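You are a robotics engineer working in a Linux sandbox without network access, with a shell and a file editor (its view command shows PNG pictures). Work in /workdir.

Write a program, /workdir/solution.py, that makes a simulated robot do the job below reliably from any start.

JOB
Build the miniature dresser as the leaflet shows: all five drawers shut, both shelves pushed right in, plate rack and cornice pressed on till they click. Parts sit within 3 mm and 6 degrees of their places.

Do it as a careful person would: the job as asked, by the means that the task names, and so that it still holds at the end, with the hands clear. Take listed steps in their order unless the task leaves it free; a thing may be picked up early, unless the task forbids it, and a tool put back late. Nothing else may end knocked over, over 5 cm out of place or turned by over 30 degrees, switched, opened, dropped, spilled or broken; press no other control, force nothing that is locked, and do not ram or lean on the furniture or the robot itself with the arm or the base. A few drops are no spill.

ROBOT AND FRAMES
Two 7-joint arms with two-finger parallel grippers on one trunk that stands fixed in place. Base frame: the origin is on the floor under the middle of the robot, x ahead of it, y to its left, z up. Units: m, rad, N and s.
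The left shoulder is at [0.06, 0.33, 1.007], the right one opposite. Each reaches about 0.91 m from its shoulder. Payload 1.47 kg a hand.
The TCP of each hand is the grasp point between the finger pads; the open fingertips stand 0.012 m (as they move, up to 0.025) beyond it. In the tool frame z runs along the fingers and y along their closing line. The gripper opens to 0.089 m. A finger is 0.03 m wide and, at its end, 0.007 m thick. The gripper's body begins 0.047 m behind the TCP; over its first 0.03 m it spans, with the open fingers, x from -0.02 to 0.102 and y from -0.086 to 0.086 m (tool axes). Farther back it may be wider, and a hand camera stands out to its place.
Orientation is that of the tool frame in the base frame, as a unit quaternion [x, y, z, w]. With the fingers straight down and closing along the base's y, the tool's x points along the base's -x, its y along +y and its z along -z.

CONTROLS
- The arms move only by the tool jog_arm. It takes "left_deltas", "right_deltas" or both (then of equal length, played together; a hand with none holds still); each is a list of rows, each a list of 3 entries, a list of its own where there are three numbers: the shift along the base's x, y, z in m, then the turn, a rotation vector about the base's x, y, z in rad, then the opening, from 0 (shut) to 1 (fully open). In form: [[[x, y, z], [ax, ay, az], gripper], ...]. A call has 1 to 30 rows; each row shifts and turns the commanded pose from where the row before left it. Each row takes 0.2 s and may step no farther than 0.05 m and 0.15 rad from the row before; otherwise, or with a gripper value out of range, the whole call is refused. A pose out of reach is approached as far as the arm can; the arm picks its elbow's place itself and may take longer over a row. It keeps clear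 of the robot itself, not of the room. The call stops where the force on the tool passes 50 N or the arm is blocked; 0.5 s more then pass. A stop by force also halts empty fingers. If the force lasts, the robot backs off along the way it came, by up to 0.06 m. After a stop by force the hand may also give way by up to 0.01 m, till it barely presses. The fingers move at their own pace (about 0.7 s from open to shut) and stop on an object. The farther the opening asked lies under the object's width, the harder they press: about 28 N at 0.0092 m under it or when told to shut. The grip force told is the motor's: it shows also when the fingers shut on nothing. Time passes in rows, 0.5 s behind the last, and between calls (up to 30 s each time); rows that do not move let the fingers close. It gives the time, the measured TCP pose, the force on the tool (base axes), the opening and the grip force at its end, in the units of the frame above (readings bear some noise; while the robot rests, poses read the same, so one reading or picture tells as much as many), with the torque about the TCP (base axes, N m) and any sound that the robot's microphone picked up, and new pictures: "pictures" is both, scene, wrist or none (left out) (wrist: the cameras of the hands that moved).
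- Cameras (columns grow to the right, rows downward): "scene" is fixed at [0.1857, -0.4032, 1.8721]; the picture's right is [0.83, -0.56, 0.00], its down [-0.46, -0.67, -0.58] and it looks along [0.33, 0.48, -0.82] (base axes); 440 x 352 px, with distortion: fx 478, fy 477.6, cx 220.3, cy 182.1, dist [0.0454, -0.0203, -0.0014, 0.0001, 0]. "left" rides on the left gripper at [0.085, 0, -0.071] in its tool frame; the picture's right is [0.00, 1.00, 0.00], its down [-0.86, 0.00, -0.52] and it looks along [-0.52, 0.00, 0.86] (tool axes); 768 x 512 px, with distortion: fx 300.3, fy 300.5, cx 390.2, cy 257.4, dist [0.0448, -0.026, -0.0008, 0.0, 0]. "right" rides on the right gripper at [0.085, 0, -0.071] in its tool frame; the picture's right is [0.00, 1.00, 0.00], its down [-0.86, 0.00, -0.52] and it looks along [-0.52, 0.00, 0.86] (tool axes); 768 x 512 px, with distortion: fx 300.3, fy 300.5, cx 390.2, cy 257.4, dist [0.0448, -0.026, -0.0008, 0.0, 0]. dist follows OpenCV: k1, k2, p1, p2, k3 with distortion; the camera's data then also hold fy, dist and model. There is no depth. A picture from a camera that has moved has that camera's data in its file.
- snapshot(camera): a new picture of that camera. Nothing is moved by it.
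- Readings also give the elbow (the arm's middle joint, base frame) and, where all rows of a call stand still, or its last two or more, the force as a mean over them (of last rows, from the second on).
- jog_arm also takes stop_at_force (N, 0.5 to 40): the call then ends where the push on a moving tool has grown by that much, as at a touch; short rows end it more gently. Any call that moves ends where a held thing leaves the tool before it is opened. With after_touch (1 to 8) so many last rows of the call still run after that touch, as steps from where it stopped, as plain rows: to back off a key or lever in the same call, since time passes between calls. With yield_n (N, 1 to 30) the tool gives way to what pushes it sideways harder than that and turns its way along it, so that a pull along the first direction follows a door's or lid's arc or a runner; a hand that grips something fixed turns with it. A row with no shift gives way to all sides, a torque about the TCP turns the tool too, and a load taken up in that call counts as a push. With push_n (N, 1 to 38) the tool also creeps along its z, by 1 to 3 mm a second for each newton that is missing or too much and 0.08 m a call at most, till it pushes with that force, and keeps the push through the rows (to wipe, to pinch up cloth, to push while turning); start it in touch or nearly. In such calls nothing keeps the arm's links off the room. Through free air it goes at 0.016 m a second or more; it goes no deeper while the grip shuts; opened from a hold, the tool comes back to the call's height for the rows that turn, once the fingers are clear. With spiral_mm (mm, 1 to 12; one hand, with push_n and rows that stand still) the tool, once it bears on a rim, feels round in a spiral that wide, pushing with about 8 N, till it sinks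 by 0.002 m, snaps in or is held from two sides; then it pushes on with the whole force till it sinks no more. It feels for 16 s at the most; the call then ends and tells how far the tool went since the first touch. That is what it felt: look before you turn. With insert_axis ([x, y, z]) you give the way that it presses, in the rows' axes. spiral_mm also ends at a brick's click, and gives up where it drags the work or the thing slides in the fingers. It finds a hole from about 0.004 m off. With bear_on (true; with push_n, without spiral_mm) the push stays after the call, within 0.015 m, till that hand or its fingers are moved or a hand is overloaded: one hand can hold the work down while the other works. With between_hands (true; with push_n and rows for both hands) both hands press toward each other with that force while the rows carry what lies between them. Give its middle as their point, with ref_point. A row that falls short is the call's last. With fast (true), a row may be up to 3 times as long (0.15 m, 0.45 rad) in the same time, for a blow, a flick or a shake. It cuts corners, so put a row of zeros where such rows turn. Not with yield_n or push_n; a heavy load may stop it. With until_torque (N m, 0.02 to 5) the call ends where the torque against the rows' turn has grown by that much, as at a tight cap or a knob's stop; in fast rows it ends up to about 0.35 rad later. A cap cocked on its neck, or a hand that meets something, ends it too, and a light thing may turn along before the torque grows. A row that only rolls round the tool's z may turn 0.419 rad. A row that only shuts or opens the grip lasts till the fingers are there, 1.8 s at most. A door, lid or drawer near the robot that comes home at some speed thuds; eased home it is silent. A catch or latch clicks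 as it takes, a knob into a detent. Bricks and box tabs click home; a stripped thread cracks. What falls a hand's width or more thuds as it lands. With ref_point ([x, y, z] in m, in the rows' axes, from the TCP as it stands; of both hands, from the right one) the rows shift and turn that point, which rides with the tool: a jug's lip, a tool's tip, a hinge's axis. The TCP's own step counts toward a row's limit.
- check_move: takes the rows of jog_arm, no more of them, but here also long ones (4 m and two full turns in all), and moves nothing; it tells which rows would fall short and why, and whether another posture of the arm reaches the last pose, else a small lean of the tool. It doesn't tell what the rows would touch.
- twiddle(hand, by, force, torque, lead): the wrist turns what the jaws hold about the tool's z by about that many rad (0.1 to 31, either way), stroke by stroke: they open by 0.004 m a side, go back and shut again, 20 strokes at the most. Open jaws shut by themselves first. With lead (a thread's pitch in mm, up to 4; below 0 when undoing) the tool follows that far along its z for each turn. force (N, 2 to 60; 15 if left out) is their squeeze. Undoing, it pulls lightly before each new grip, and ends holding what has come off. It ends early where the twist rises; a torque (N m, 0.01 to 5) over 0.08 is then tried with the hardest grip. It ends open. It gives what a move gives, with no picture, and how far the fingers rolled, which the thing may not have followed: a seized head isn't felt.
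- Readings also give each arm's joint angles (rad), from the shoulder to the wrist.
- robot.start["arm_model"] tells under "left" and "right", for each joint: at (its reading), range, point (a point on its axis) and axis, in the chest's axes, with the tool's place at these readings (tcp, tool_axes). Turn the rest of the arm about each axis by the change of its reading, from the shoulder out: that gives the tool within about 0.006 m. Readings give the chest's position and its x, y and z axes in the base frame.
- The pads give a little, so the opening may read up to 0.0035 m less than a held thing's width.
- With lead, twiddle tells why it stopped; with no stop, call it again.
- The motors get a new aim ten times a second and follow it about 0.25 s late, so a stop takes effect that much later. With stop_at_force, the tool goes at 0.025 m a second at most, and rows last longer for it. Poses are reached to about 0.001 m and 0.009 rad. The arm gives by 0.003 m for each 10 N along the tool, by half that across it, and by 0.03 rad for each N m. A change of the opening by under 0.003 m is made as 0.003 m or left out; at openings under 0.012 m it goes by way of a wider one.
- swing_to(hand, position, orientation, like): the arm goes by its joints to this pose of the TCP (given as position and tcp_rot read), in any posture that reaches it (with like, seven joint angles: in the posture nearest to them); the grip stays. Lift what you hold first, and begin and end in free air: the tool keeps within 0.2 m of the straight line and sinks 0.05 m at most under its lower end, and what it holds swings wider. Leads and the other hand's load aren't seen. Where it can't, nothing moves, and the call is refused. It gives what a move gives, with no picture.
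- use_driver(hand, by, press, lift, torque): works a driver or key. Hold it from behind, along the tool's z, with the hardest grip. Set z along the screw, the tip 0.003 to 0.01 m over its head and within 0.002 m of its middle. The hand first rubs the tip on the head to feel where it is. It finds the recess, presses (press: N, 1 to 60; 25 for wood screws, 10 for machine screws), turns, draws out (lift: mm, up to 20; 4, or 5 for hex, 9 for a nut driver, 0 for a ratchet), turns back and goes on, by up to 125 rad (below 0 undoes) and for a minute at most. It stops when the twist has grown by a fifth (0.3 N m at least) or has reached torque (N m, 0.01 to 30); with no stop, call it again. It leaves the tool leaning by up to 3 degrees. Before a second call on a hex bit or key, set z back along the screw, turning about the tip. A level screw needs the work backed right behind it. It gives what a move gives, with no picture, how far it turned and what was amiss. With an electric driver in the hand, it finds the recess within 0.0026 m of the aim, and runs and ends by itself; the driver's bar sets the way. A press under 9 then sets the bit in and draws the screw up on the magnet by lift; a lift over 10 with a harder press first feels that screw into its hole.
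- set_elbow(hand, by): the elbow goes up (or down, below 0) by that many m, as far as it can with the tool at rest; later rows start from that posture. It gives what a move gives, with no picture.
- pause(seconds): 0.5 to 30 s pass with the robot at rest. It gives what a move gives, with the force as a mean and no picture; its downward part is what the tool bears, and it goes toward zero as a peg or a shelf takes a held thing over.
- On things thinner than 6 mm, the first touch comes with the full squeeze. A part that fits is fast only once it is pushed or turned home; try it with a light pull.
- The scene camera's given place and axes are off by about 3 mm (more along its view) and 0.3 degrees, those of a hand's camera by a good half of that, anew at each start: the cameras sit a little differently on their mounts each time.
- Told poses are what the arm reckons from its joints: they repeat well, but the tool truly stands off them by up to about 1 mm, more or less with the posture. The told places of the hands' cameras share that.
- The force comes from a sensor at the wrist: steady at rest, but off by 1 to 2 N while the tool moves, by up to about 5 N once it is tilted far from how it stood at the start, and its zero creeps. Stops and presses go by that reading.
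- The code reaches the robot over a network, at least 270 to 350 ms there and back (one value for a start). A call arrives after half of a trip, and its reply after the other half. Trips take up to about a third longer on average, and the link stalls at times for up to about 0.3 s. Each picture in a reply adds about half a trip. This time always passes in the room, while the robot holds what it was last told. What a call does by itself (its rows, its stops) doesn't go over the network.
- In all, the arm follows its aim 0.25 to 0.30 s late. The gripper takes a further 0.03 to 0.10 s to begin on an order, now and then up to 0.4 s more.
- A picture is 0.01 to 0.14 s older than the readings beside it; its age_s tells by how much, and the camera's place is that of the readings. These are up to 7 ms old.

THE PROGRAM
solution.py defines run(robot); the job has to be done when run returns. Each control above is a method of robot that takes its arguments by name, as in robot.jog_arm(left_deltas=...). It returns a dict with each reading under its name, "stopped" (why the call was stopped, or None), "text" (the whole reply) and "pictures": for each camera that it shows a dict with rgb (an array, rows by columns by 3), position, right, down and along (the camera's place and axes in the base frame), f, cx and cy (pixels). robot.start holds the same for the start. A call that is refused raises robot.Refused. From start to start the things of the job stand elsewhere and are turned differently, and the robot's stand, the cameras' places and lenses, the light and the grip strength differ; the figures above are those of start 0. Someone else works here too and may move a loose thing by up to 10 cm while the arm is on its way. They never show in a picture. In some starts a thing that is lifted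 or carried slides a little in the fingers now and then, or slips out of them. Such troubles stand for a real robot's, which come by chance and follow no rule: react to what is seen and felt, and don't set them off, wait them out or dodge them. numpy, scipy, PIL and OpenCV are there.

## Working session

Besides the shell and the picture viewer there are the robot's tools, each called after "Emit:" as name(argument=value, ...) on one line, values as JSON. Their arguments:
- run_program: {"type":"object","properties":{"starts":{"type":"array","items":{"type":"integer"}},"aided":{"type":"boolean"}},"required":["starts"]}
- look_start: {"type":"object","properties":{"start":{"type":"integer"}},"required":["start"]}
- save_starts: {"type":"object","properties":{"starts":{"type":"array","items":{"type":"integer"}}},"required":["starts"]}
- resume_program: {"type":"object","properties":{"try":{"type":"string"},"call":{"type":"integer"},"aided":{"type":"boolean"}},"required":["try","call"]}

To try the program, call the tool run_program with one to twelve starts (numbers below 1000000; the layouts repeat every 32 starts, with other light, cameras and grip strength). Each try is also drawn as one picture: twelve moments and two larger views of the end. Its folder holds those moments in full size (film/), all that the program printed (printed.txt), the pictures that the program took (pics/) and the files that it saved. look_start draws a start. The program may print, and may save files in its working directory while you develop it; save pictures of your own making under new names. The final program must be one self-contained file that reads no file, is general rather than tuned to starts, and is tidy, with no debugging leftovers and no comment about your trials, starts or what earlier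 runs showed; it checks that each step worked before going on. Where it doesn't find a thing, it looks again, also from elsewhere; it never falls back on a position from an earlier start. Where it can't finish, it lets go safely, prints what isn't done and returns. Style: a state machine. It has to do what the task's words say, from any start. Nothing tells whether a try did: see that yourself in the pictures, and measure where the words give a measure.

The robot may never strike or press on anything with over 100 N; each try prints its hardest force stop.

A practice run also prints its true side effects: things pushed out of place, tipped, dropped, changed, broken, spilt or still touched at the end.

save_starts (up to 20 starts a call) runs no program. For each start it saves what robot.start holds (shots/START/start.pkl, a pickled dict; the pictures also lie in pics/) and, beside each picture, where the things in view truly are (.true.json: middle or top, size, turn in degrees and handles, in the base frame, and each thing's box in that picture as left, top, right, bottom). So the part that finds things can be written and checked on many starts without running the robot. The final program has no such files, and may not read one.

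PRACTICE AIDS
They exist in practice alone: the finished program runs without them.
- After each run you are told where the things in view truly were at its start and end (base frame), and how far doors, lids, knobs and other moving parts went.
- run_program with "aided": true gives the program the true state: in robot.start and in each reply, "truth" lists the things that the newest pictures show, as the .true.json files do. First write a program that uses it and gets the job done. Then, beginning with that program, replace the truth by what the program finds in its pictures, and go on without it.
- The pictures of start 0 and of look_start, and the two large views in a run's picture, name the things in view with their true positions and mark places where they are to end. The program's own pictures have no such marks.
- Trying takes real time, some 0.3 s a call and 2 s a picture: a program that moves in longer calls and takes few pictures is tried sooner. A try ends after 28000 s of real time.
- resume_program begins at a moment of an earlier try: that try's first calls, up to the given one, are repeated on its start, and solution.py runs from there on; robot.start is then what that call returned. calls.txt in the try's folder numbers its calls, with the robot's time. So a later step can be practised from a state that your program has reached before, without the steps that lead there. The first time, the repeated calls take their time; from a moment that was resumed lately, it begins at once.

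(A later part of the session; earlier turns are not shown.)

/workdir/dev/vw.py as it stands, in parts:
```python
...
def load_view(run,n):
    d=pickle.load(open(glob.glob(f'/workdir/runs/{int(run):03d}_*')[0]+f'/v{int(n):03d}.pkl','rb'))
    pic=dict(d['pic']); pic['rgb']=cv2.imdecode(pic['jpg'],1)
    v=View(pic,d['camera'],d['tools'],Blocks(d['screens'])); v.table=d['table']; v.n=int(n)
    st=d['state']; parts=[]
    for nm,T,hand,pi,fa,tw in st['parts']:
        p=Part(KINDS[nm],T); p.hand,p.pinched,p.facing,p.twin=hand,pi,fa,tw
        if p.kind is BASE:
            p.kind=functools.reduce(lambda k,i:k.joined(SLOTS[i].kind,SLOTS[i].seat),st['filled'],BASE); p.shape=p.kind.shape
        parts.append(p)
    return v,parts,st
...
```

Emit:
run_program(starts=[0,1,2,3,5,6], aided=true)

```text
start 0: the program ran to its end; ended at 1216 s after 596 calls; force stops 0; side effects: none; picture: runs/016_start0/film.png
truly, at the start (base frame, m): dresser base middle [0.668, 0.123, 0.765], turned 61.0 degrees; small dresser drawer middle [0.601, 0.485, 0.738], turned 13.0 degrees; small dresser drawer middle [0.729, 0.359, 0.738], turned 89.0 degrees; small dresser drawer middle [0.709, 0.286, 0.738], turned -167.0 degrees; wide dresser drawer middle [0.605, 0.362, 0.743], turned -33.0 degrees; wide dresser drawer middle [0.586, 0.257, 0.743], turned 56.0 degrees; dresser shelf middle [0.601, -0.065, 0.748], turned -90.0 degrees; dresser shelf middle [0.659, -0.065, 0.748], turned -90.0 degrees; plate rack middle [0.74, -0.065, 0.787], turned -90.0 degrees; dresser cornice middle [0.52, 0.06, 0.739], turned 96.0 degrees; door lever middle [0.339, 0.622, 1.021], turned to -0.0 degrees (shut 0.0, open 40.0); eared end slat middle [0.626, -0.219, 0.744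], turned -90.0 degrees
truly, at the end (base frame, m): dresser base middle [0.64, 0.154, 0.765], turned -153.0 degrees; small dresser drawer middle [0.601, 0.485, 0.738], turned 13.0 degrees; small dresser drawer middle [0.729, 0.359, 0.738], turned 89.0 degrees; small dresser drawer middle [0.709, 0.286, 0.738], turned -167.0 degrees; wide dresser drawer middle [0.565, 0.321, 0.743], turned 45.0 degrees; wide dresser drawer middle [0.666, 0.172, 0.757], turned -153.0 degrees; dresser shelf middle [0.601, -0.065, 0.748], turned -90.0 degrees; dresser shelf middle [0.659, -0.065, 0.748], turned -90.0 degrees; plate rack middle [0.74, -0.065, 0.787], turned -90.0 degrees; dresser cornice middle [0.52, 0.06, 0.739], turned 96.0 degrees; door lever middle [0.339, 0.622, 1.021], turned to -0.0 degrees (shut 0.0, open 40.0)
truly, parts that move: door lever turns from 0 (shut) to 40 (open) degrees: -0 at the start, -0 to -0 on the way, -0 at the end
DELIVER: the left wide drawer has missed its place
DELIVER: the right wide drawer has missed its place
RECOVER: the right arm was stopped (stopped in row 5 (right hand): the held thing left the tool; the commanded pose is now the measured )
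DELIVER: the right wide drawer has missed its place
RECOVER: the right arm was stopped (stopped in row 5 (right hand): the held thing left the tool; the commanded pose is now the measured )
DELIVER: the right wide drawer has missed its place
DELIVER: the right wide drawer has missed its place
DELIVER: the right wide drawer has missed its place
DELIVER: the right wide drawer has missed its place
DELIVER: the right wide drawer has missed its place
DELIVER: the right wide drawer has missed its place
DELIVER: the right wide drawer has missed its place
DELIVER: the right wide drawer has missed its place
DELIVER: the right wide drawer has missed its place
DELIVER: the right wide drawer has missed its place
RECOVER: the right arm was stopped (stopped in row 6 (right hand): the held thing left the tool; the commanded pose is now the measured )
DELIVER: the right wide drawer has missed its place
DELIVER: the right wide drawer has missed its place
DELIVER: the right wide drawer has missed its place
DELIVER: the right wide drawer has missed its place
DELIVER: the right wide drawer has missed its place
DELIVER: the right wide drawer has missed its place
DELIVER: the right wide drawer has missed its place
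DELIVER: the right wide drawer has missed its place
DELIVER: the right wide drawer has missed its place
DELIVER: the right wide drawer has missed its place
Not done: right wide drawer, left small drawer, middle small drawer, right small drawer, plate rack, lower shelf, upper shelf, cornice
filled 1 cpu 247 calls 596 views 160

start 1: the program ran to its end; ended at 1487 s after 661 calls; force stops 0; side effects: dresser shelf is still touched; picture: runs/016_start1/film.png
truly, at the start (base frame, m): dresser base middle [0.571, -0.049, 0.765], turned 175.0 degrees; small dresser drawer middle [0.656, 0.344, 0.738], turned -143.0 degrees; small dresser drawer middle [0.649, 0.223, 0.738], turned 142.0 degrees; small dresser drawer middle [0.708, 0.071, 0.738], turned 110.0 degrees; wide dresser drawer middle [0.55, 0.236, 0.743], turned 159.0 degrees; wide dresser drawer middle [0.569, 0.141, 0.743], turned 114.0 degrees; dresser shelf middle [0.601, -0.165, 0.748], turned -90.0 degrees; dresser shelf middle [0.659, -0.165, 0.748], turned -90.0 degrees; plate rack middle [0.729, -0.092, 0.748], turned -76.0 degrees; dresser cornice middle [0.568, 0.051, 0.739], turned -174.0 degrees; eared end slat middle [0.626, -0.319, 0.744], turned -90.0 degrees; door lever middle [0.339, 0.522, 1.021], turned to -0.0 degrees (shut 0.0, open 40.0); eared end slat middle [0.626, -0.355, 0.744], turned -90.0 degrees; eared end slat middle [0.626, -0.391, 0.744], turned -90.0 degrees
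truly, at the end (base frame, m): dresser base middle [0.586, 0.08, 0.765], turned -139.0 degrees; small dresser drawer middle [0.552, 0.056, 0.782], turned -139.0 degrees; small dresser drawer middle [0.583, 0.083, 0.782], turned -138.0 degrees; small dresser drawer middle [0.613, 0.11, 0.782], turned -138.0 degrees; wide dresser drawer middle [0.559, 0.063, 0.757], turned -139.0 degrees; wide dresser drawer middle [0.605, 0.105, 0.757], turned -138.0 degrees; dresser shelf middle [0.59, 0.075, 0.836], turned -139.0 degrees; dresser shelf middle [0.567, 0.102, 0.863], turned -133.0 degrees; plate rack middle [0.592, 0.072, 0.845], turned -139.0 degrees; dresser cornice middle [0.752, 0.349, 0.739], turned -135.0 degrees; dresser leaflet middle [0.878, 0.076, 0.863], turned -89.0 degrees; eared end slat middle [0.626, -0.319, 0.744], turned -90.0 degrees
truly, parts that move: door lever turns from 0 (shut) to 40 (open) degrees: -0 at the start, -0 to -0 on the way, -0 at the end; door turns from 0 (shut) to 100 (open) degrees: 0 at the start, 0 to 0 on the way, 0 at the end
DELIVER: the dresser has moved
DELIVER: the right wide drawer has missed its place
DELIVER: the right wide drawer has missed its place
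DELIVER: the left small drawer has missed its place
DELIVER: the left small drawer has missed its place
DELIVER: the left small drawer has missed its place
DELIVER: the left small drawer has missed its place
DELIVER: the left small drawer has missed its place
DELIVER: the left small drawer has missed its place
DELIVER: the left small drawer has missed its place
DELIVER: the left small drawer has missed its place
DELIVER: the left small drawer has missed its place
DELIVER: the right arm was stopped (stopped in row 5 (right hand): the held thing left the tool; the commanded pose is now the measured )
DELIVER: the plate rack has missed its place
SEAT: the left arm was stopped (stopped in row 3 (left hand): the held thing left the tool; the commanded pose is now the measured o)
SEAT: the left arm was stopped (stopped in row 4 (left hand): the held thing left the tool; the commanded pose is now the measured o)
DELIVER: the left arm has no free way
DELIVER: the upper shelf has missed its place
RECOVER: the left arm was stopped (stopped in row 3 (right hand): the held thing left the tool; the commanded pose is now the measured )
DELIVER: there is no way on with the shelf
DELIVER: there is no way on with the shelf
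DELIVER: there is no way on with the shelf
filled 7 cpu 381 calls 661 views 165

start 2: the program ran to its end; ended at 287 s after 81 calls; force stops 0; side effects: none; picture: runs/016_start2/film.png
truly, at the start (base frame, m): dresser base middle [0.676, 0.045, 0.765], turned 6.0 degrees; small dresser drawer middle [0.679, 0.34, 0.738], turned -92.0 degrees; small dresser drawer middle [0.672, 0.231, 0.738], turned 153.0 degrees; small dresser drawer middle [0.728, 0.154, 0.738], turned 4.0 degrees; wide dresser drawer middle [0.588, 0.329, 0.743], turned -88.0 degrees; wide dresser drawer middle [0.6, 0.147, 0.743], turned -109.0 degrees; dresser shelf middle [0.601, -0.165, 0.748], turned -90.0 degrees; dresser shelf middle [0.659, -0.165, 0.748], turned -90.0 degrees; plate rack middle [0.74, -0.165, 0.787], turned -90.0 degrees; dresser cornice middle [0.551, -0.099, 0.739], turned -92.0 degrees; door lever middle [0.339, 0.522, 1.021], turned to -0.0 degrees (shut 0.0, open 40.0); eared end slat middle [0.626, -0.319, 0.744], turned -90.0 degrees; eared end slat middle [0.626, -0.355, 0.744], turned -90.0 degrees; eared end slat middle [0.626, -0.391, 0.744], turned -90.0 degrees
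truly, at the end (base frame, m): dresser base middle [0.625, 0.074, 0.765], turned -76.0 degrees; small dresser drawer middle [0.679, 0.34, 0.738], turned -92.0 degrees; small dresser drawer middle [0.672, 0.231, 0.738], turned 153.0 degrees; small dresser drawer middle [0.728, 0.154, 0.738], turned 4.0 degrees; wide dresser drawer middle [0.588, 0.329, 0.743], turned -88.0 degrees; wide dresser drawer middle [0.63, -0.054, 0.743], turned -90.0 degrees; dresser shelf middle [0.601, -0.165, 0.748], turned -90.0 degrees; dresser shelf middle [0.659, -0.165, 0.748], turned -90.0 degrees; plate rack middle [0.74, -0.165, 0.787], turned -90.0 degrees; dresser cornice middle [0.551, -0.099, 0.739], turned -92.0 degrees; door middle [0.05, 0.522, 0.999], turned to 0.0 degrees (shut 0.0, open 100.0)
truly, parts that move: door lever turns from 0 (shut) to 40 (open) degrees: -0 at the start, -0 to -0 on the way, -0 at the end; door turns from 0 (shut) to 100 (open) degrees: 0 at the start, 0 to 0 on the way, 0 at the end
DELIVER: the base has slipped out of the left hand
Not done: left wide drawer, right wide drawer, left small drawer, middle small drawer, right small drawer, plate rack, lower shelf, upper shelf, cornice
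filled 0 cpu 502 calls 81 views 27

start 3: the program ran to its end; ended at 268 s after 106 calls; force stops 0; side effects: none; picture: runs/016_start3/film.png
truly, at the start (base frame, m): dresser base middle [0.686, 0.096, 0.765], turned 136.0 degrees; small dresser drawer middle [0.776, 0.375, 0.738], turned -119.0 degrees; small dresser drawer middle [0.673, 0.351, 0.738], turned -35.0 degrees; small dresser drawer middle [0.648, 0.215, 0.738], turned -84.0 degrees; wide dresser drawer middle [0.649, 0.457, 0.743], turned 178.0 degrees; wide dresser drawer middle [0.594, 0.296, 0.743], turned -67.0 degrees; dresser shelf middle [0.655, -0.065, 0.748], turned -87.0 degrees; dresser shelf middle [0.709, -0.065, 0.748], turned -90.0 degrees; plate rack middle [0.79, -0.065, 0.787], turned -90.0 degrees; dresser cornice middle [0.593, -0.064, 0.739], turned -98.0 degrees; door lever middle [0.389, 0.622, 1.021], turned to -0.0 degrees (shut 0.0, open 40.0); eared end slat middle [0.676, -0.219, 0.744], turned -90.0 degrees; eared end slat middle [0.676, -0.255, 0.744], turned -90.0 degrees; eared end slat middle [0.676, -0.291, 0.744], turned -90.0 degrees; door middle [0.1, 0.622, 0.999], turned to 0.0 degrees (shut 0.0, open 100.0)
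truly, at the end (base frame, m): dresser base middle [0.618, 0.105, 0.765], turned -115.0 degrees; small dresser drawer middle [0.776, 0.375, 0.738], turned -119.0 degrees; small dresser drawer middle [0.673, 0.351, 0.738], turned -35.0 degrees; small dresser drawer middle [0.648, 0.215, 0.738], turned -84.0 degrees; wide dresser drawer middle [0.649, 0.457, 0.743], turned 178.0 degrees; wide dresser drawer middle [0.608, 0.144, 0.757], turned -115.0 degrees; dresser shelf middle [0.655, -0.065, 0.748], turned -87.0 degrees; dresser shelf middle [0.709, -0.065, 0.748], turned -90.0 degrees; plate rack middle [0.79, -0.065, 0.787], turned -90.0 degrees; dresser cornice middle [0.593, -0.064, 0.739], turned -98.0 degrees; door lever middle [0.389, 0.622, 1.021], turned to -0.0 degrees (shut 0.0, open 40.0); door middle [0.1, 0.622, 0.999], turned to 0.0 degrees (shut 0.0, open 100.0)
truly, parts that move: door lever turns from 0 (shut) to 40 (open) degrees: -0 at the start, -0 to -0 on the way, -0 at the end; door turns from 0 (shut) to 100 (open) degrees: 0 at the start, 0 to 0 on the way, 0 at the end
SEAT: the dresser has moved
FETCH: the robot refused a move (it found no way there; nothing moved)
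FETCH: the robot refused a move (it found no way there; nothing moved)
FETCH: the robot refused a move (it found no way there; nothing moved)
FETCH: the robot refused a move (it found no way there; nothing moved)
FETCH: the robot refused a move (it found no way there; nothing moved)
FETCH: the robot refused a move (it found no way there; nothing moved)
FETCH: the robot refused a move (it found no way there; nothing moved)
FETCH: the robot refused a move (it found no way there; nothing moved)
FETCH: the robot refused a move (it found no way there; nothing moved)
FETCH: the robot refused a move (it found no way there; nothing moved)
FETCH: the robot refused a move (it found no way there; nothing moved)
FETCH: the robot refused a move (it found no way there; nothing moved)
FETCH: the robot refused a move (it found no way there; nothing moved)
FETCH: the robot refused a move (it found no way there; nothing moved)
FETCH: the robot refused a move (it found no way there; nothing moved)
FETCH: the robot refused a move (it found no way there; nothing moved)
FETCH: the robot refused a move (it found no way there; nothing moved)
FETCH: the robot refused a move (it found no way there; nothing moved)
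FETCH: the robot refused a move (it found no way there; nothing moved)
FETCH: the robot refused a move (it found no way there; nothing moved)
FETCH: the robot refused a move (it found no way there; nothing moved)
FETCH: the robot refused a move (it found no way there; nothing moved)
FETCH: the robot refused a move (it found no way there; nothing moved)
FETCH: the robot refused a move (it found no way there; nothing moved)
FETCH: the robot refused a move (it found no way there; nothing moved)
FETCH: the robot refused a move (it found no way there; nothing moved)
FETCH: the robot refused a move (it found no way there; nothing moved)
FETCH: the robot refused a move (it found no way there; nothing moved)
Not done: left wide drawer, right wide drawer, left small drawer, middle small drawer, right small drawer, plate rack, lower shelf, upper shelf, cornice
filled 0 cpu 111 calls 78 views 20

start 5: the program ran to its end; ended at 1498 s after 610 calls; force stops 0; side effects: none; picture: runs/016_start5/film.png
truly, at the start (base frame, m): dresser base middle [0.583, 0.04, 0.765], turned 158.0 degrees; small dresser drawer middle [0.672, 0.383, 0.738], turned -108.0 degrees; small dresser drawer middle [0.67, 0.291, 0.738], turned -29.0 degrees; small dresser drawer middle [0.677, 0.215, 0.738], turned -67.0 degrees; wide dresser drawer middle [0.553, 0.341, 0.743], turned 50.0 degrees; wide dresser drawer middle [0.589, 0.164, 0.743], turned -76.0 degrees; dresser shelf middle [0.598, -0.115, 0.748], turned -90.0 degrees; dresser shelf middle [0.659, -0.115, 0.748], turned -90.0 degrees; plate rack middle [0.729, -0.173, 0.747], turned 92.0 degrees; dresser cornice middle [0.533, -0.122, 0.739], turned -99.0 degrees; door lever middle [0.339, 0.572, 1.021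], turned to -0.0 degrees (shut 0.0, open 40.0); eared end slat middle [0.626, -0.269, 0.744], turned -90.0 degrees; eared end slat middle [0.626, -0.305, 0.744], turned -90.0 degrees; eared end slat middle [0.626, -0.341, 0.744], turned -90.0 degrees; eared end slat middle [0.74, -0.269, 0.744], turned -90.0 degrees; eared end slat middle [0.74, -0.305, 0.744], turned -90.0 degrees
truly, at the end (base frame, m): dresser base middle [0.621, 0.283, 0.755], turned -137.0 degrees; small dresser drawer middle [0.603, 0.243, 0.759], turned -137.0 degrees; small dresser drawer middle [0.663, 0.299, 0.759], turned -137.0 degrees; small dresser drawer middle [0.633, 0.271, 0.759], turned -137.0 degrees; wide dresser drawer middle [0.594, 0.268, 0.758], turned -137.0 degrees; wide dresser drawer middle [0.563, 0.203, 0.743], turned 79.0 degrees; dresser shelf middle [0.598, -0.115, 0.748], turned -90.0 degrees; dresser shelf middle [0.659, -0.115, 0.748], turned -90.0 degrees; plate rack middle [0.677, 0.225, 0.748], turned -137.0 degrees; dresser cornice middle [0.533, -0.122, 0.739], turned -99.0 degrees
truly, parts that move: door lever turns from 0 (shut) to 40 (open) degrees: -0 at the start, -0 to -0 on the way, -0 at the end
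SURVEY: the left arm has no free way
DELIVER: the left wide drawer has missed its place
DELIVER: the left wide drawer has missed its place
SEAT: the dresser has moved
DELIVER: the right wide drawer has missed its place
DELIVER: the right wide drawer has missed its place
DELIVER: the right wide drawer has missed its place
DELIVER: the right wide drawer has missed its place
DELIVER: the right wide drawer has missed its place
DELIVER: the right wide drawer has missed its place
DELIVER: the right wide drawer has missed its place
DELIVER: the right small drawer has missed its place
DELIVER: the robot refused a move (it found no way there; nothing moved)
DELIVER: the robot refused a move (it found no way there; nothing moved)
CHECK: the dresser isn't where it was
Not done: plate rack, lower shelf, upper shelf, cornice
filled 5 cpu 1065 calls 608 views 168

start 6: the program ran to its end; ended at 1806 s after 785 calls; force stops 0; side effects: none; picture: runs/016_start6/film.png
truly, at the start (base frame, m): dresser base middle [0.617, 0.058, 0.765], turned -122.0 degrees; small dresser drawer middle [0.705, 0.42, 0.738], turned -92.0 degrees; small dresser drawer middle [0.669, 0.313, 0.738], turned -57.0 degrees; small dresser drawer middle [0.725, 0.151, 0.738], turned -155.0 degrees; wide dresser drawer middle [0.577, 0.341, 0.743], turned -96.0 degrees; wide dresser drawer middle [0.555, 0.205, 0.743], turned -122.0 degrees; dresser shelf middle [0.601, -0.115, 0.748], turned -90.0 degrees; dresser shelf middle [0.659, -0.115, 0.748], turned -90.0 degrees; plate rack middle [0.732, -0.169, 0.747], turned 85.0 degrees; dresser cornice middle [0.553, -0.125, 0.739], turned -92.0 degrees; door lever middle [0.339, 0.572, 1.021], turned to -0.0 degrees (shut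 0.0, open 40.0); eared end slat middle [0.626, -0.269, 0.744], turned -90.0 degrees
truly, at the end (base frame, m): dresser base middle [0.641, -0.005, 0.767], turned -138.0 degrees; small dresser drawer middle [0.653, -0.017, 0.772], turned -138.0 degrees; small dresser drawer middle [0.683, 0.01, 0.765], turned -138.0 degrees; small dresser drawer middle [0.623, -0.044, 0.779], turned 42.0 degrees; wide dresser drawer middle [0.614, -0.019, 0.775], turned -138.0 degrees; wide dresser drawer middle [0.659, 0.021, 0.765], turned -138.0 degrees; dresser shelf middle [0.604, -0.116, 0.748], turned -87.0 degrees; dresser shelf middle [0.66, -0.117, 0.756], turned -91.0 degrees; plate rack middle [0.694, -0.066, 0.764], turned -138.0 degrees; dresser cornice middle [0.553, -0.125, 0.739], turned -92.0 degrees; eared end slat middle [0.626, -0.269, 0.744], turned -90.0 degrees; eared end slat middle [0.626, -0.305, 0.744], turned -90.0 degrees; eared end slat middle [0.626, -0.341, 0.744], turned -90.0 degrees; eared end slat middle [0.74, -0.269, 0.744], turned -90.0 degrees; eared end slat middle [0.74, -0.305, 0.744], turned -90.0 degrees; eared end slat middle [0.74, -0.341, 0.744], turned -90.0 degrees
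truly, parts that move: door lever turns from 0 (shut) to 40 (open) degrees: -0 at the start, -0 to -0 on the way, -0 at the end
DELIVER: the left wide drawer has missed its place
DELIVER: the left wide drawer has missed its place
DELIVER: the right wide drawer has missed its place
DELIVER: the right wide drawer has missed its place
DELIVER: the right wide drawer has missed its place
DELIVER: the right wide drawer has missed its place
DELIVER: the right wide drawer has missed its place
DELIVER: the right wide drawer has missed its place
DELIVER: the right wide drawer has missed its place
DELIVER: the right wide drawer has missed its place
DELIVER: the right wide drawer has missed its place
DELIVER: the right wide drawer has missed its place
DELIVER: the right wide drawer has missed its place
DELIVER: the right wide drawer can't be lined up
DELIVER: the right wide drawer has missed its place
DELIVER: the left small drawer has missed its place
DELIVER: the left small drawer has missed its place
DELIVER: the middle small drawer can't be lined up
DELIVER: the middle small drawer has missed its place
DELIVER: the middle small drawer has missed its place
DELIVER: the right arm has no free way
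DELIVER: the right arm has no free way
CHECK: the dresser isn't where it was
filled 5 cpu 1196 calls 785 views 208
```

```bash
cd /workdir; grep -n "" runs/016_start0/log.txt | sed -n '12,110p' | cut -c1-190
```

```text
12:    facing shelf 0 -> 2042 
13:    found [('small drawer', '(0.601 0.484 0.738 y13 t0)', 22), ('shelf', '(0.601 -0.065 0.749 y-90 t1)', 2023), ('cornice', '(0.520 0.060 0.740 y96 t0)', 51), ('small drawer', '(0.729 0.3
14:PLAN None call 17 t=None cpu 35
15:FETCH left wide drawer call 17 t=None cpu 35
16:    move base l c1.3 pick 1,51,4.71,0 g[ 0.  0. 83.] o67 table (0.665 0.120 0.730 y-135 t0) o67
17:    track v8 base  True [-0.6 -0.4 -0.8|0.0 0.1 -0.1] r1.16
18:    facing base 339 -> 463 
19:    closed 50.7 (51.0..51.0) [ 0.11  0.02 -0.14]
20:    track v9 base left True [-0.1 0.0 -0.2|0.0 0.1 0.0] r1.21
21:DELIVER left wide drawer call 26 t=None cpu 45
22:    move base l c0.2 pick - g[-0.  0. 83.] o61 table (0.665 0.120 0.730 y-135 t0) o67
23:    track v10 base left True [0.1 0.0 -0.2|-0.1 -0.0 0.0] r1.21
24:    call 31 jog_arm STOP  [] {} [([0.3, -0.2, -0.4], 50.7), ([-0.3, 0.0, -0.2], 88.8)]
25:    touch 3 True moved 0.1 short 6.4 [ 0.3 -0.2 -0.4]
26:    track v11 base  True [-0.0 0.3 -5.1|0.1 -0.2 -0.1] r1.15
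27:PLAN left wide drawer call 34 t=None cpu 46
28:FETCH left wide drawer call 34 t=None cpu 46
29:    move wide drawer l c6.6 pick 0,58,4.97,0 g[ 0. -4. 33.] o74 slot left 21 o74
30:    track v12 wide drawer  True [0.2 0.2 -0.7|0.1 0.0 0.0] r1.19
31:    facing wide drawer 57 -> 76 
32:    closed 57.6 (57.7..57.7) [-0.15 -0.22 -0.22]
33:    track v13 wide drawer left True [0.1 1.1 0.1|0.2 -0.1 -0.2] r1.23
34:    facing wide drawer 76 -> 156 
35:DELIVER left wide drawer call 44 t=None cpu 53
36:    move wide drawer l c4.2 pick - g[-0. -5. 33.] o68 slot left 21 o74
37:    track v14 wide drawer left True [-0.0 -0.0 0.1|-0.2 0.1 0.0] r1.25
38:    facing wide drawer 156 -> 254 
39:    track v14 base  True [0.5 0.9 -0.5|0.4 -0.2 -0.0] r1.15
40:    measure v14 1 [-0.7 -71.3 20.4|-0.5 -0.1 0.2] left 71.4 aside 20.0 ang 0.6 dresser [0.4 0.5 -0.3|0.2 -0.1 0.0]
41:    tips right c2.8 [-0.5  -0.29 -0.82] [26.17 11.56 94.13]
42:    track v15 base  True [-1.4 -0.7 1.3|-0.3 0.2 0.2] r1.18
43:    held True [-1.93 -3.9  11.53]
44:    track v16 wide drawer left True [0.1 -0.0 0.0|-0.6 -0.2 0.1] r1.17
45:    facing wide drawer 254 -> 298 
46:    track v16 base  True [-3.5 -0.4 -1.9|0.2 -0.3 -0.3] r1.24
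47:    measure v16 1 [4.2 -50.8 2.2|-0.6 0.3 0.4] left 50.9 aside 4.5 ang 0.8 dresser [-3.6 -0.4 -1.6|0.1 -0.2 -0.3]
48:    track v17 wide drawer left True [-0.0 -0.3 0.3|-1.5 -0.1 -0.1] r1.23
49:    facing wide drawer 298 -> 340 
50:    track v17 base  True [0.1 -0.2 -0.2|-0.0 -0.1 -0.0] r1.24
51:    measure v17 1 [-0.0 -49.5 0.0|-1.6 -0.1 0.3] left 49.6 aside 1.3 ang 1.7 dresser [-0.1 -0.2 0.1|0.0 0.0 0.0]
52:    track v18 wide drawer left True [0.0 0.3 -1.0|1.5 0.0 0.1] r1.20
53:    facing wide drawer 340 -> 384 
54:    track v18 base  True [-0.1 -0.0 -0.4|0.0 0.1 -0.0] r1.25
55:    measure v18 1 [-0.1 -49.2 -1.3|1.4 -0.2 0.4] left 50.0 aside 0.6 ang 1.4 dresser [0.0 -0.1 0.0|-0.0 0.0 -0.0]
56:    track v19 wide drawer left True [-0.1 0.1 -0.6|0.4 0.2 -0.1] r1.09
57:    track v19 base  True [0.1 0.2 -0.2|-0.0 -0.1 -0.0] r1.25
58:    measure v19 1 [-0.1 -49.5 -1.1|0.4 0.0 -0.2] left 49.8 aside 0.9 ang 0.4 dresser [-0.0 0.2 0.0|0.0 -0.0 0.0]
59:    call 62 jog_arm STOP  [] {} [([-0.1, -0.1, -0.7], 57.6), ([-0.2, -3.9, 14.7], 5.7)]
60:    touch 8 True moved 4.6 short 5.3 [-0.1 -0.1 -0.7]
61:    track v20 wide drawer left True [-0.1 -0.6 0.3|-2.1 -0.0 -0.1] r1.24
62:    track v20 base  True [-0.2 0.7 -0.3|-0.1 -0.1 -0.4] r1.26
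63:    measure v20 1 [-0.1 -42.3 0.5|-2.3 -0.1 0.2] left 42.4 aside 1.3 ang 2.3 dresser [-0.3 0.7 -0.0|-0.1 -0.1 -0.3]
64:  TROUBLE the left wide drawer has missed its place call 63 v 20
65:RECOVER left wide drawer call 63 t=None cpu 63
66:PLAN left wide drawer call 65 t=173.9 cpu 63
67:DELIVER left wide drawer call 65 t=173.9 cpu 63
68:    move wide drawer l c3.7 pick - g[ 0. -6. 32.] o68 slot left 21 o74
69:    track v21 wide drawer left True [0.1 0.7 -1.1|2.4 0.1 -0.0] r1.25
70:    track v21 base  True [2.4 -2.8 -0.1|-0.1 0.1 -0.3] r0.96
71:    measure v21 1 [-2.5 -66.7 17.6|2.4 -0.1 0.4] left 67.9 aside 19.7 ang 2.4 dresser [2.4 -2.7 0.1|-0.1 0.0 -0.2]
72:    tips right c2.4 [-0.5  -0.29 -0.82] [26.17 11.56 94.13]
73:    track v22 base  True [-1.4 -0.1 1.3|0.2 0.2 0.2] r1.17
74:    held True [-1.57 -3.93 11.38]
75:    track v23 wide drawer left True [-0.1 -0.7 1.2|-3.0 0.1 -0.2] r1.22
76:    track v23 base  True [-3.5 -0.6 -1.8|0.0 -0.3 -0.3] r1.25
77:    measure v23 1 [3.6 -50.1 1.5|-3.0 0.4 0.3] left 50.2 aside 3.7 ang 3.1 dresser [-3.6 -0.7 -1.5|-0.0 -0.2 -0.3]
78:    track v24 wide drawer left True [-0.0 0.3 -1.0|1.3 0.1 0.0] r1.14
79:    track v24 base  True [0.2 -0.4 -0.2|-0.1 0.1 -0.0] r1.24
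80:    measure v24 1 [-0.3 -49.0 -2.2|2.0 -0.2 0.2] left 50.0 aside 1.0 ang 2.0 dresser [0.2 -0.3 0.2|-0.0 0.0 -0.0]
81:    track v25 wide drawer left True [0.0 -0.0 -0.4|0.2 -0.1 0.0] r1.18
82:    track v25 base  True [0.2 -0.1 -0.3|-0.0 -0.1 -0.0] r1.24
83:    measure v25 1 [-0.5 -50.0 -0.4|0.1 0.1 -0.3] left 50.2 aside 0.5 ang 0.3 dresser [0.1 -0.0 -0.1|0.0 -0.0 -0.0]
84:    touch 8 False moved 9.6 short 0.4 [-0.5 -0.6  1.5]
85:    track v26 wide drawer left True [-0.1 -0.6 -0.1|-1.6 -0.0 -0.1] r1.23
86:    track v26 base  True [-0.3 0.4 -0.3|0.1 -0.1 -0.0] r1.25
87:    measure v26 1 [-0.3 -35.6 -0.1|-1.2 -0.0 0.1] left 35.6 aside 1.1 ang 1.2 dresser [-0.3 0.3 0.0|-0.0 -0.1 -0.0]
88:    touch 14 False moved 12.5 short 1.7 [-4.2  0.9  4.7]
89:SEAT left wide drawer call 85 t=211.3 cpu 69
90:    tips left c1.1 [ 0.    0.71 -0.71] [-30.75 -49.36  37.32]
91:    track v27 base  True [3.2 -2.3 -0.1|-0.0 0.1 0.1] r1.14
92:    touch 14 False moved 33.0 short 0.6 [ 0.1  0.1 -0.8]
93:CHECK left wide drawer call 92 t=228.1 cpu 69
94:    track v28 base  True [0.1 3.3 -0.2|0.2 -0.1 -1.6] r1.11
95:    gauge v28 left wide drawer True [-0.3 0.2 -0.2|0.1 0.0 0.2] left -0.1 aside 0.4 ang 0.2 r1.17
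96:PLAN left wide drawer call 96 t=None cpu 71
97:FETCH right wide drawer call 96 t=None cpu 71
98:    move wide drawer l c5.0 pick 0,58,4.97,3.14 g[ 0. -4. 33.] o74 slot left 21 o74
99:    track v29 wide drawer  True [-0.1 2.0 -0.1|-0.2 -0.0 -0.1] r0.95
100:    facing wide drawer 6 -> 87 
101:    closed 57.6 (57.7..57.7) [ 0.13 -0.42 -0.2 ]
102:    track v30 wide drawer left True [-0.1 0.7 -1.8|2.8 -0.1 0.2] r1.03
103:    facing wide drawer 87 -> 128 
104:DELIVER right wide drawer call 105 t=None cpu 76
105:    move wide drawer l c3.3 pick - g[ 0. -3. 35.] o68 slot left 21 o74
106:    track v31 wide drawer left True [0.0 -0.8 0.5|-0.2 0.0 -0.0] r1.08
107:    facing wide drawer 128 -> 192 
108:    track v31 base  True [-0.1 -0.6 -0.1|0.1 0.1 -0.1] r1.15
109:    measure v31 1 [0.5 -69.7 20.1|0.1 -0.1 0.0] left 69.7 aside 20.2 ang 0.2 dresser [-0.0 -0.7 0.2|0.0 0.0 -0.2]
110:    tips right c2.8 [-0.66 -0.38 -0.64] [48.03 12.64 96.06]
```

```bash
cd /workdir; python3 dev/vw.py 016_start0 16 17 18 20 -k left,base 2>&1 | tail -1; sed -i "s#glob.glob(f'/workdir/runs/{int(run):03d}_\*')\[0\]#glob.glob('/workdir/runs/%03d_start%s'%(int(run.split('/')[0]),(run+'/*').split('/')[1]))[0]#" dev/vw.py; python3 dev/vw.py 16/0 16 17 18 20 -k left,base
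```

```text
ValueError: invalid literal for int() with base 10: '016_start0'
```

View /workdir/dev/v/a.png

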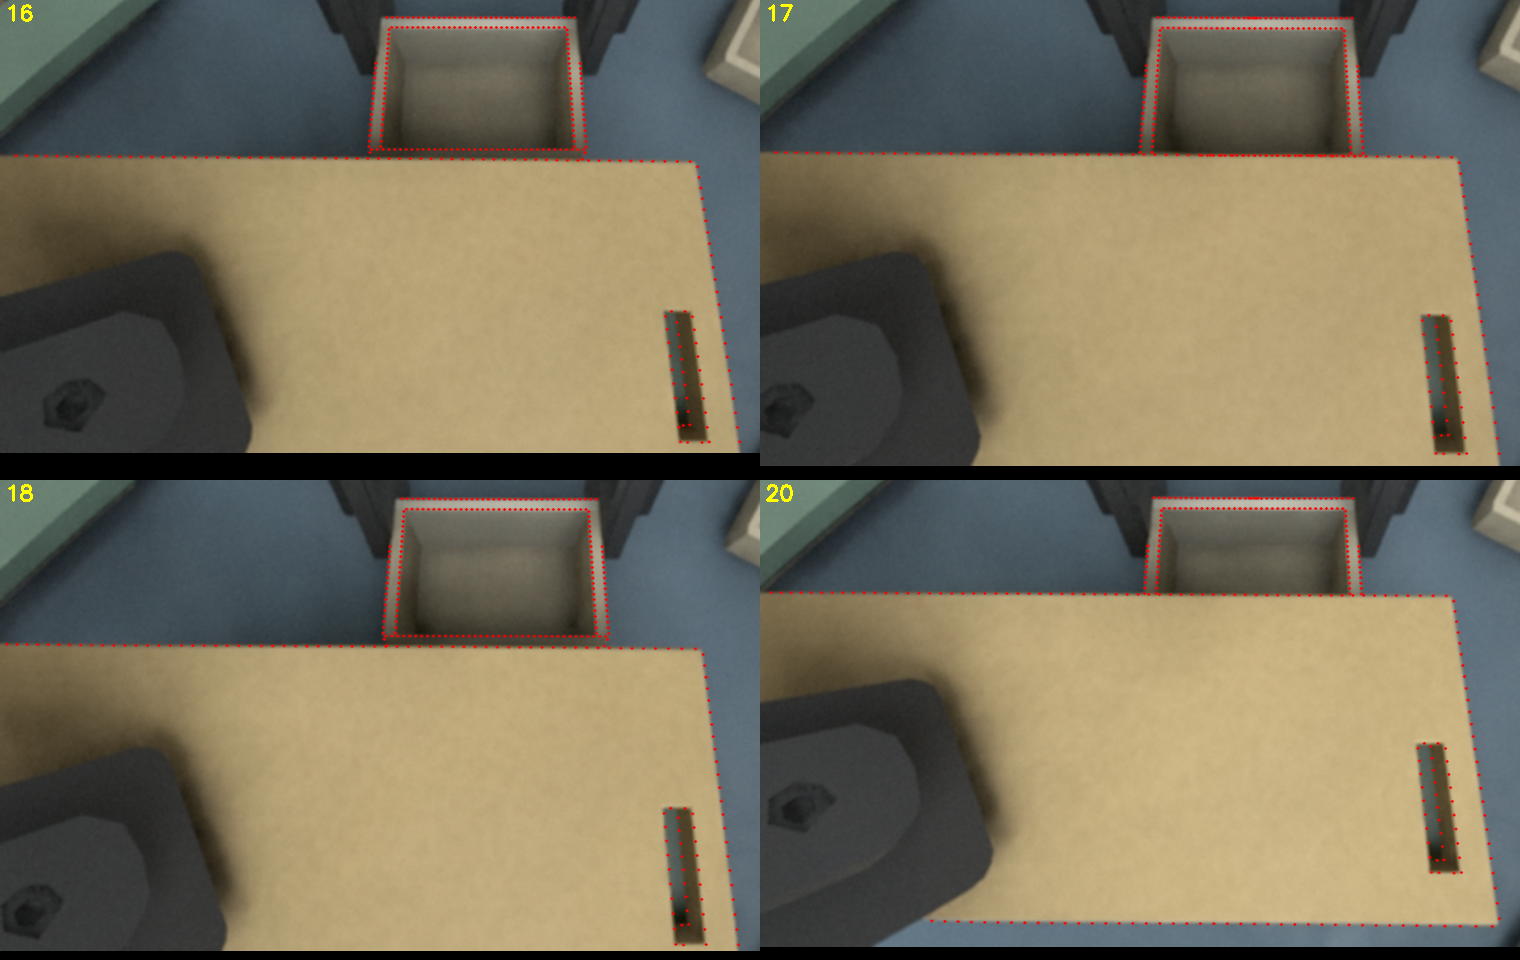

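```bash
cd /workdir; grep -v facing runs/016_start0/log.txt | sed -n '93,150p' | cut -c1-150; python3 dev/vw.py 16/0 30 33 34 35 -k left,base
```

```text
    track v33 wide drawer left True [0.0 -0.3 -0.2|-0.1 -0.0 -0.1] r1.07
    track v33 base  True [-1.9 1.6 -1.4|-0.0 0.0 -0.3] r1.15
    measure v33 1 [2.5 -51.8 0.8|0.2 -0.1 0.2] left 52.0 aside 2.5 ang 0.3 dresser [-1.8 1.6 -1.1|-0.1 0.0 -0.5]
    track v34 wide drawer left True [0.0 -0.1 -0.3|-0.1 -0.0 -0.0] r1.08
    track v34 base  True [-0.1 -0.1 -0.4|-0.0 -0.0 -0.0] r1.16
    measure v34 1 [-0.1 -50.3 0.1|-0.0 -0.1 0.2] left 50.4 aside 0.3 ang 0.2 dresser [-0.1 -0.0 -0.0|0.1 0.0 0.0]
    touch 8 False moved 6.5 short 4.5 [-4.5  4.7  1.3]
    track v35 wide drawer left True [0.0 -0.7 -0.1|-1.6 0.2 0.1] r1.01
    track v35 base  True [-1.1 2.0 -0.3|-0.2 -0.0 -0.9] r1.16
    measure v35 1 [-0.1 -41.7 -0.3|-1.9 0.0 1.1] left 42.2 aside 2.0 ang 2.2 dresser [-1.0 2.1 0.0|-0.0 -0.0 -0.8]
  TROUBLE the right wide drawer has missed its place call 122 v 35
RECOVER right wide drawer call 122 t=None cpu 84
    call 124 jog_arm STOP stopped in row 5 (right hand): the held thing left the tool; the commanded pose is now the measured one [] {} [([0.5, -0.4, 
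  TROUBLE the right arm was stopped (stopped in row 5 (right hand): the held thing left the tool; the commanded pose is now the measured ) call 124 v 
RECOVER right wide drawer call 124 t=296.3 cpu 84
PLAN right wide drawer call 124 t=296.3 cpu 84
DELIVER right wide drawer call 124 t=296.3 cpu 84
    move wide drawer l c3.5 pick - g[-0. -2. 34.] o68 slot left 21 o74
    track v36 wide drawer left True [-0.1 1.1 -0.6|1.8 -0.3 -0.1] r1.07
    track v36 base  True [5.1 -3.4 0.0|0.1 -0.0 -1.8] r1.16
    measure v36 1 [-2.7 -64.6 18.8|1.5 -0.3 1.6] left 66.0 aside 20.4 ang 2.1 dresser [5.0 -3.4 0.1|0.1 0.0 -1.7]
    tips right c2.8 [-0.66 -0.38 -0.64] [48.03 12.64 96.06]
    track v37 base  True [-0.7 0.1 1.0|-0.1 -0.0 0.3] r1.25
    held True [-0.4  -1.62 11.7 ]
    track v38 wide drawer left True [0.1 -0.1 -0.1|-0.0 -0.0 -0.0] r1.07
    track v38 base  True [-3.3 1.7 -1.5|-0.0 -0.0 -0.3] r1.15
    measure v38 1 [3.5 -51.7 0.5|0.1 -0.1 0.5] left 52.0 aside 3.2 ang 0.6 dresser [-3.2 1.7 -1.2|-0.0 -0.0 -0.4]
    track v39 wide drawer left True [0.0 0.0 -0.4|-0.2 -0.1 -0.0] r1.07
    track v39 base  True [-0.2 0.5 -0.4|0.1 0.1 0.2] r1.15
    measure v39 1 [-0.1 -49.9 -0.3|-0.0 -0.2 -0.1] left 50.0 aside 0.4 ang 0.3 dresser [-0.2 0.4 -0.0|-0.0 0.1 0.1]
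    call 140 jog_arm STOP  [] {} [([0.3, -0.3, -0.8], 57.6), ([1.9, -0.4, 13.9], 0.0)]
    touch 8 True moved 5.5 short 4.7 [ 0.3 -0.3 -0.8]
    track v40 wide drawer left True [0.0 -0.9 -0.0|-1.7 0.1 -0.1] r1.00
    track v40 base  True [-0.1 0.6 -0.3|0.1 -0.0 -0.1] r1.12
    measure v40 1 [0.1 -41.7 -0.6|-2.2 0.3 0.1] left 41.7 aside 2.4 ang 2.3 dresser [-0.1 0.6 -0.0|-0.0 -0.1 -0.1]
  TROUBLE the right wide drawer has missed its place call 141 v 40
RECOVER right wide drawer call 141 t=None cpu 91
    call 143 jog_arm STOP stopped in row 5 (right hand): the held thing left the tool; the commanded pose is now the measured one [] {} [([0.2, -0.4, 
  TROUBLE the right arm was stopped (stopped in row 5 (right hand): the held thing left the tool; the commanded pose is now the measured ) call 143 v 
RECOVER right wide drawer call 143 t=331.9 cpu 91
PLAN right wide drawer call 143 t=331.9 cpu 91
DELIVER right wide drawer call 143 t=331.9 cpu 91
    move wide drawer l c3.5 pick - g[ 0. -2. 34.] o68 slot left 21 o74
    track v41 wide drawer left True [-0.0 1.1 -0.7|1.9 -0.1 -0.0] r1.07
    track v41 base  True [5.1 0.7 -0.2|0.2 0.0 -0.5] r1.19
    measure v41 1 [-4.7 -68.4 18.7|1.3 0.3 0.8] left 69.4 aside 20.5 ang 1.5 dresser [5.1 0.6 -0.0|0.2 0.0 -0.7]
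    tips right c2.5 [-0.5  -0.29 -0.82] [46.17 11.56 94.13]
    track v42 base  True [-1.2 0.0 0.9|-0.2 -0.0 0.5] r1.25
    held True [-2.35 -3.94 11.16]
    track v43 wide drawer left True [0.0 -0.1 -0.2|-0.2 -0.0 -0.1] r1.08
    track v43 base  True [-4.0 -0.6 -1.2|0.1 -0.1 -0.5] r1.14
    measure v43 1 [4.5 -49.1 0.3|-0.1 -0.1 0.4] left 49.3 aside 4.2 ang 0.5 dresser [-4.0 -0.5 -0.9|-0.0 0.0 -0.5]
    track v44 wide drawer left True [0.0 0.0 -0.4|-0.0 -0.1 -0.1] r1.08
    track v44 base  True [0.1 0.2 -0.3|-0.0 -0.0 0.0] r1.13
    measure v44 1 [-0.7 -49.5 -0.5|-0.1 -0.1 -0.0] left 49.5 aside 1.0 ang 0.2 dresser [0.1 0.2 0.1|-0.0 0.0 -0.1]
    call 158 jog_arm STOP  [] {} [([0.2, -0.5, -0.5], 57.6), ([-1.3, -3.6, 14.2], 5.1)]
    touch 8 True moved 5.6 short 4.9 [ 0.2 -0.5 -0.5]
    track v45 wide drawer left True [-0.0 -0.8 -0.0|-1.5 0.0 -0.2] r1.00
```

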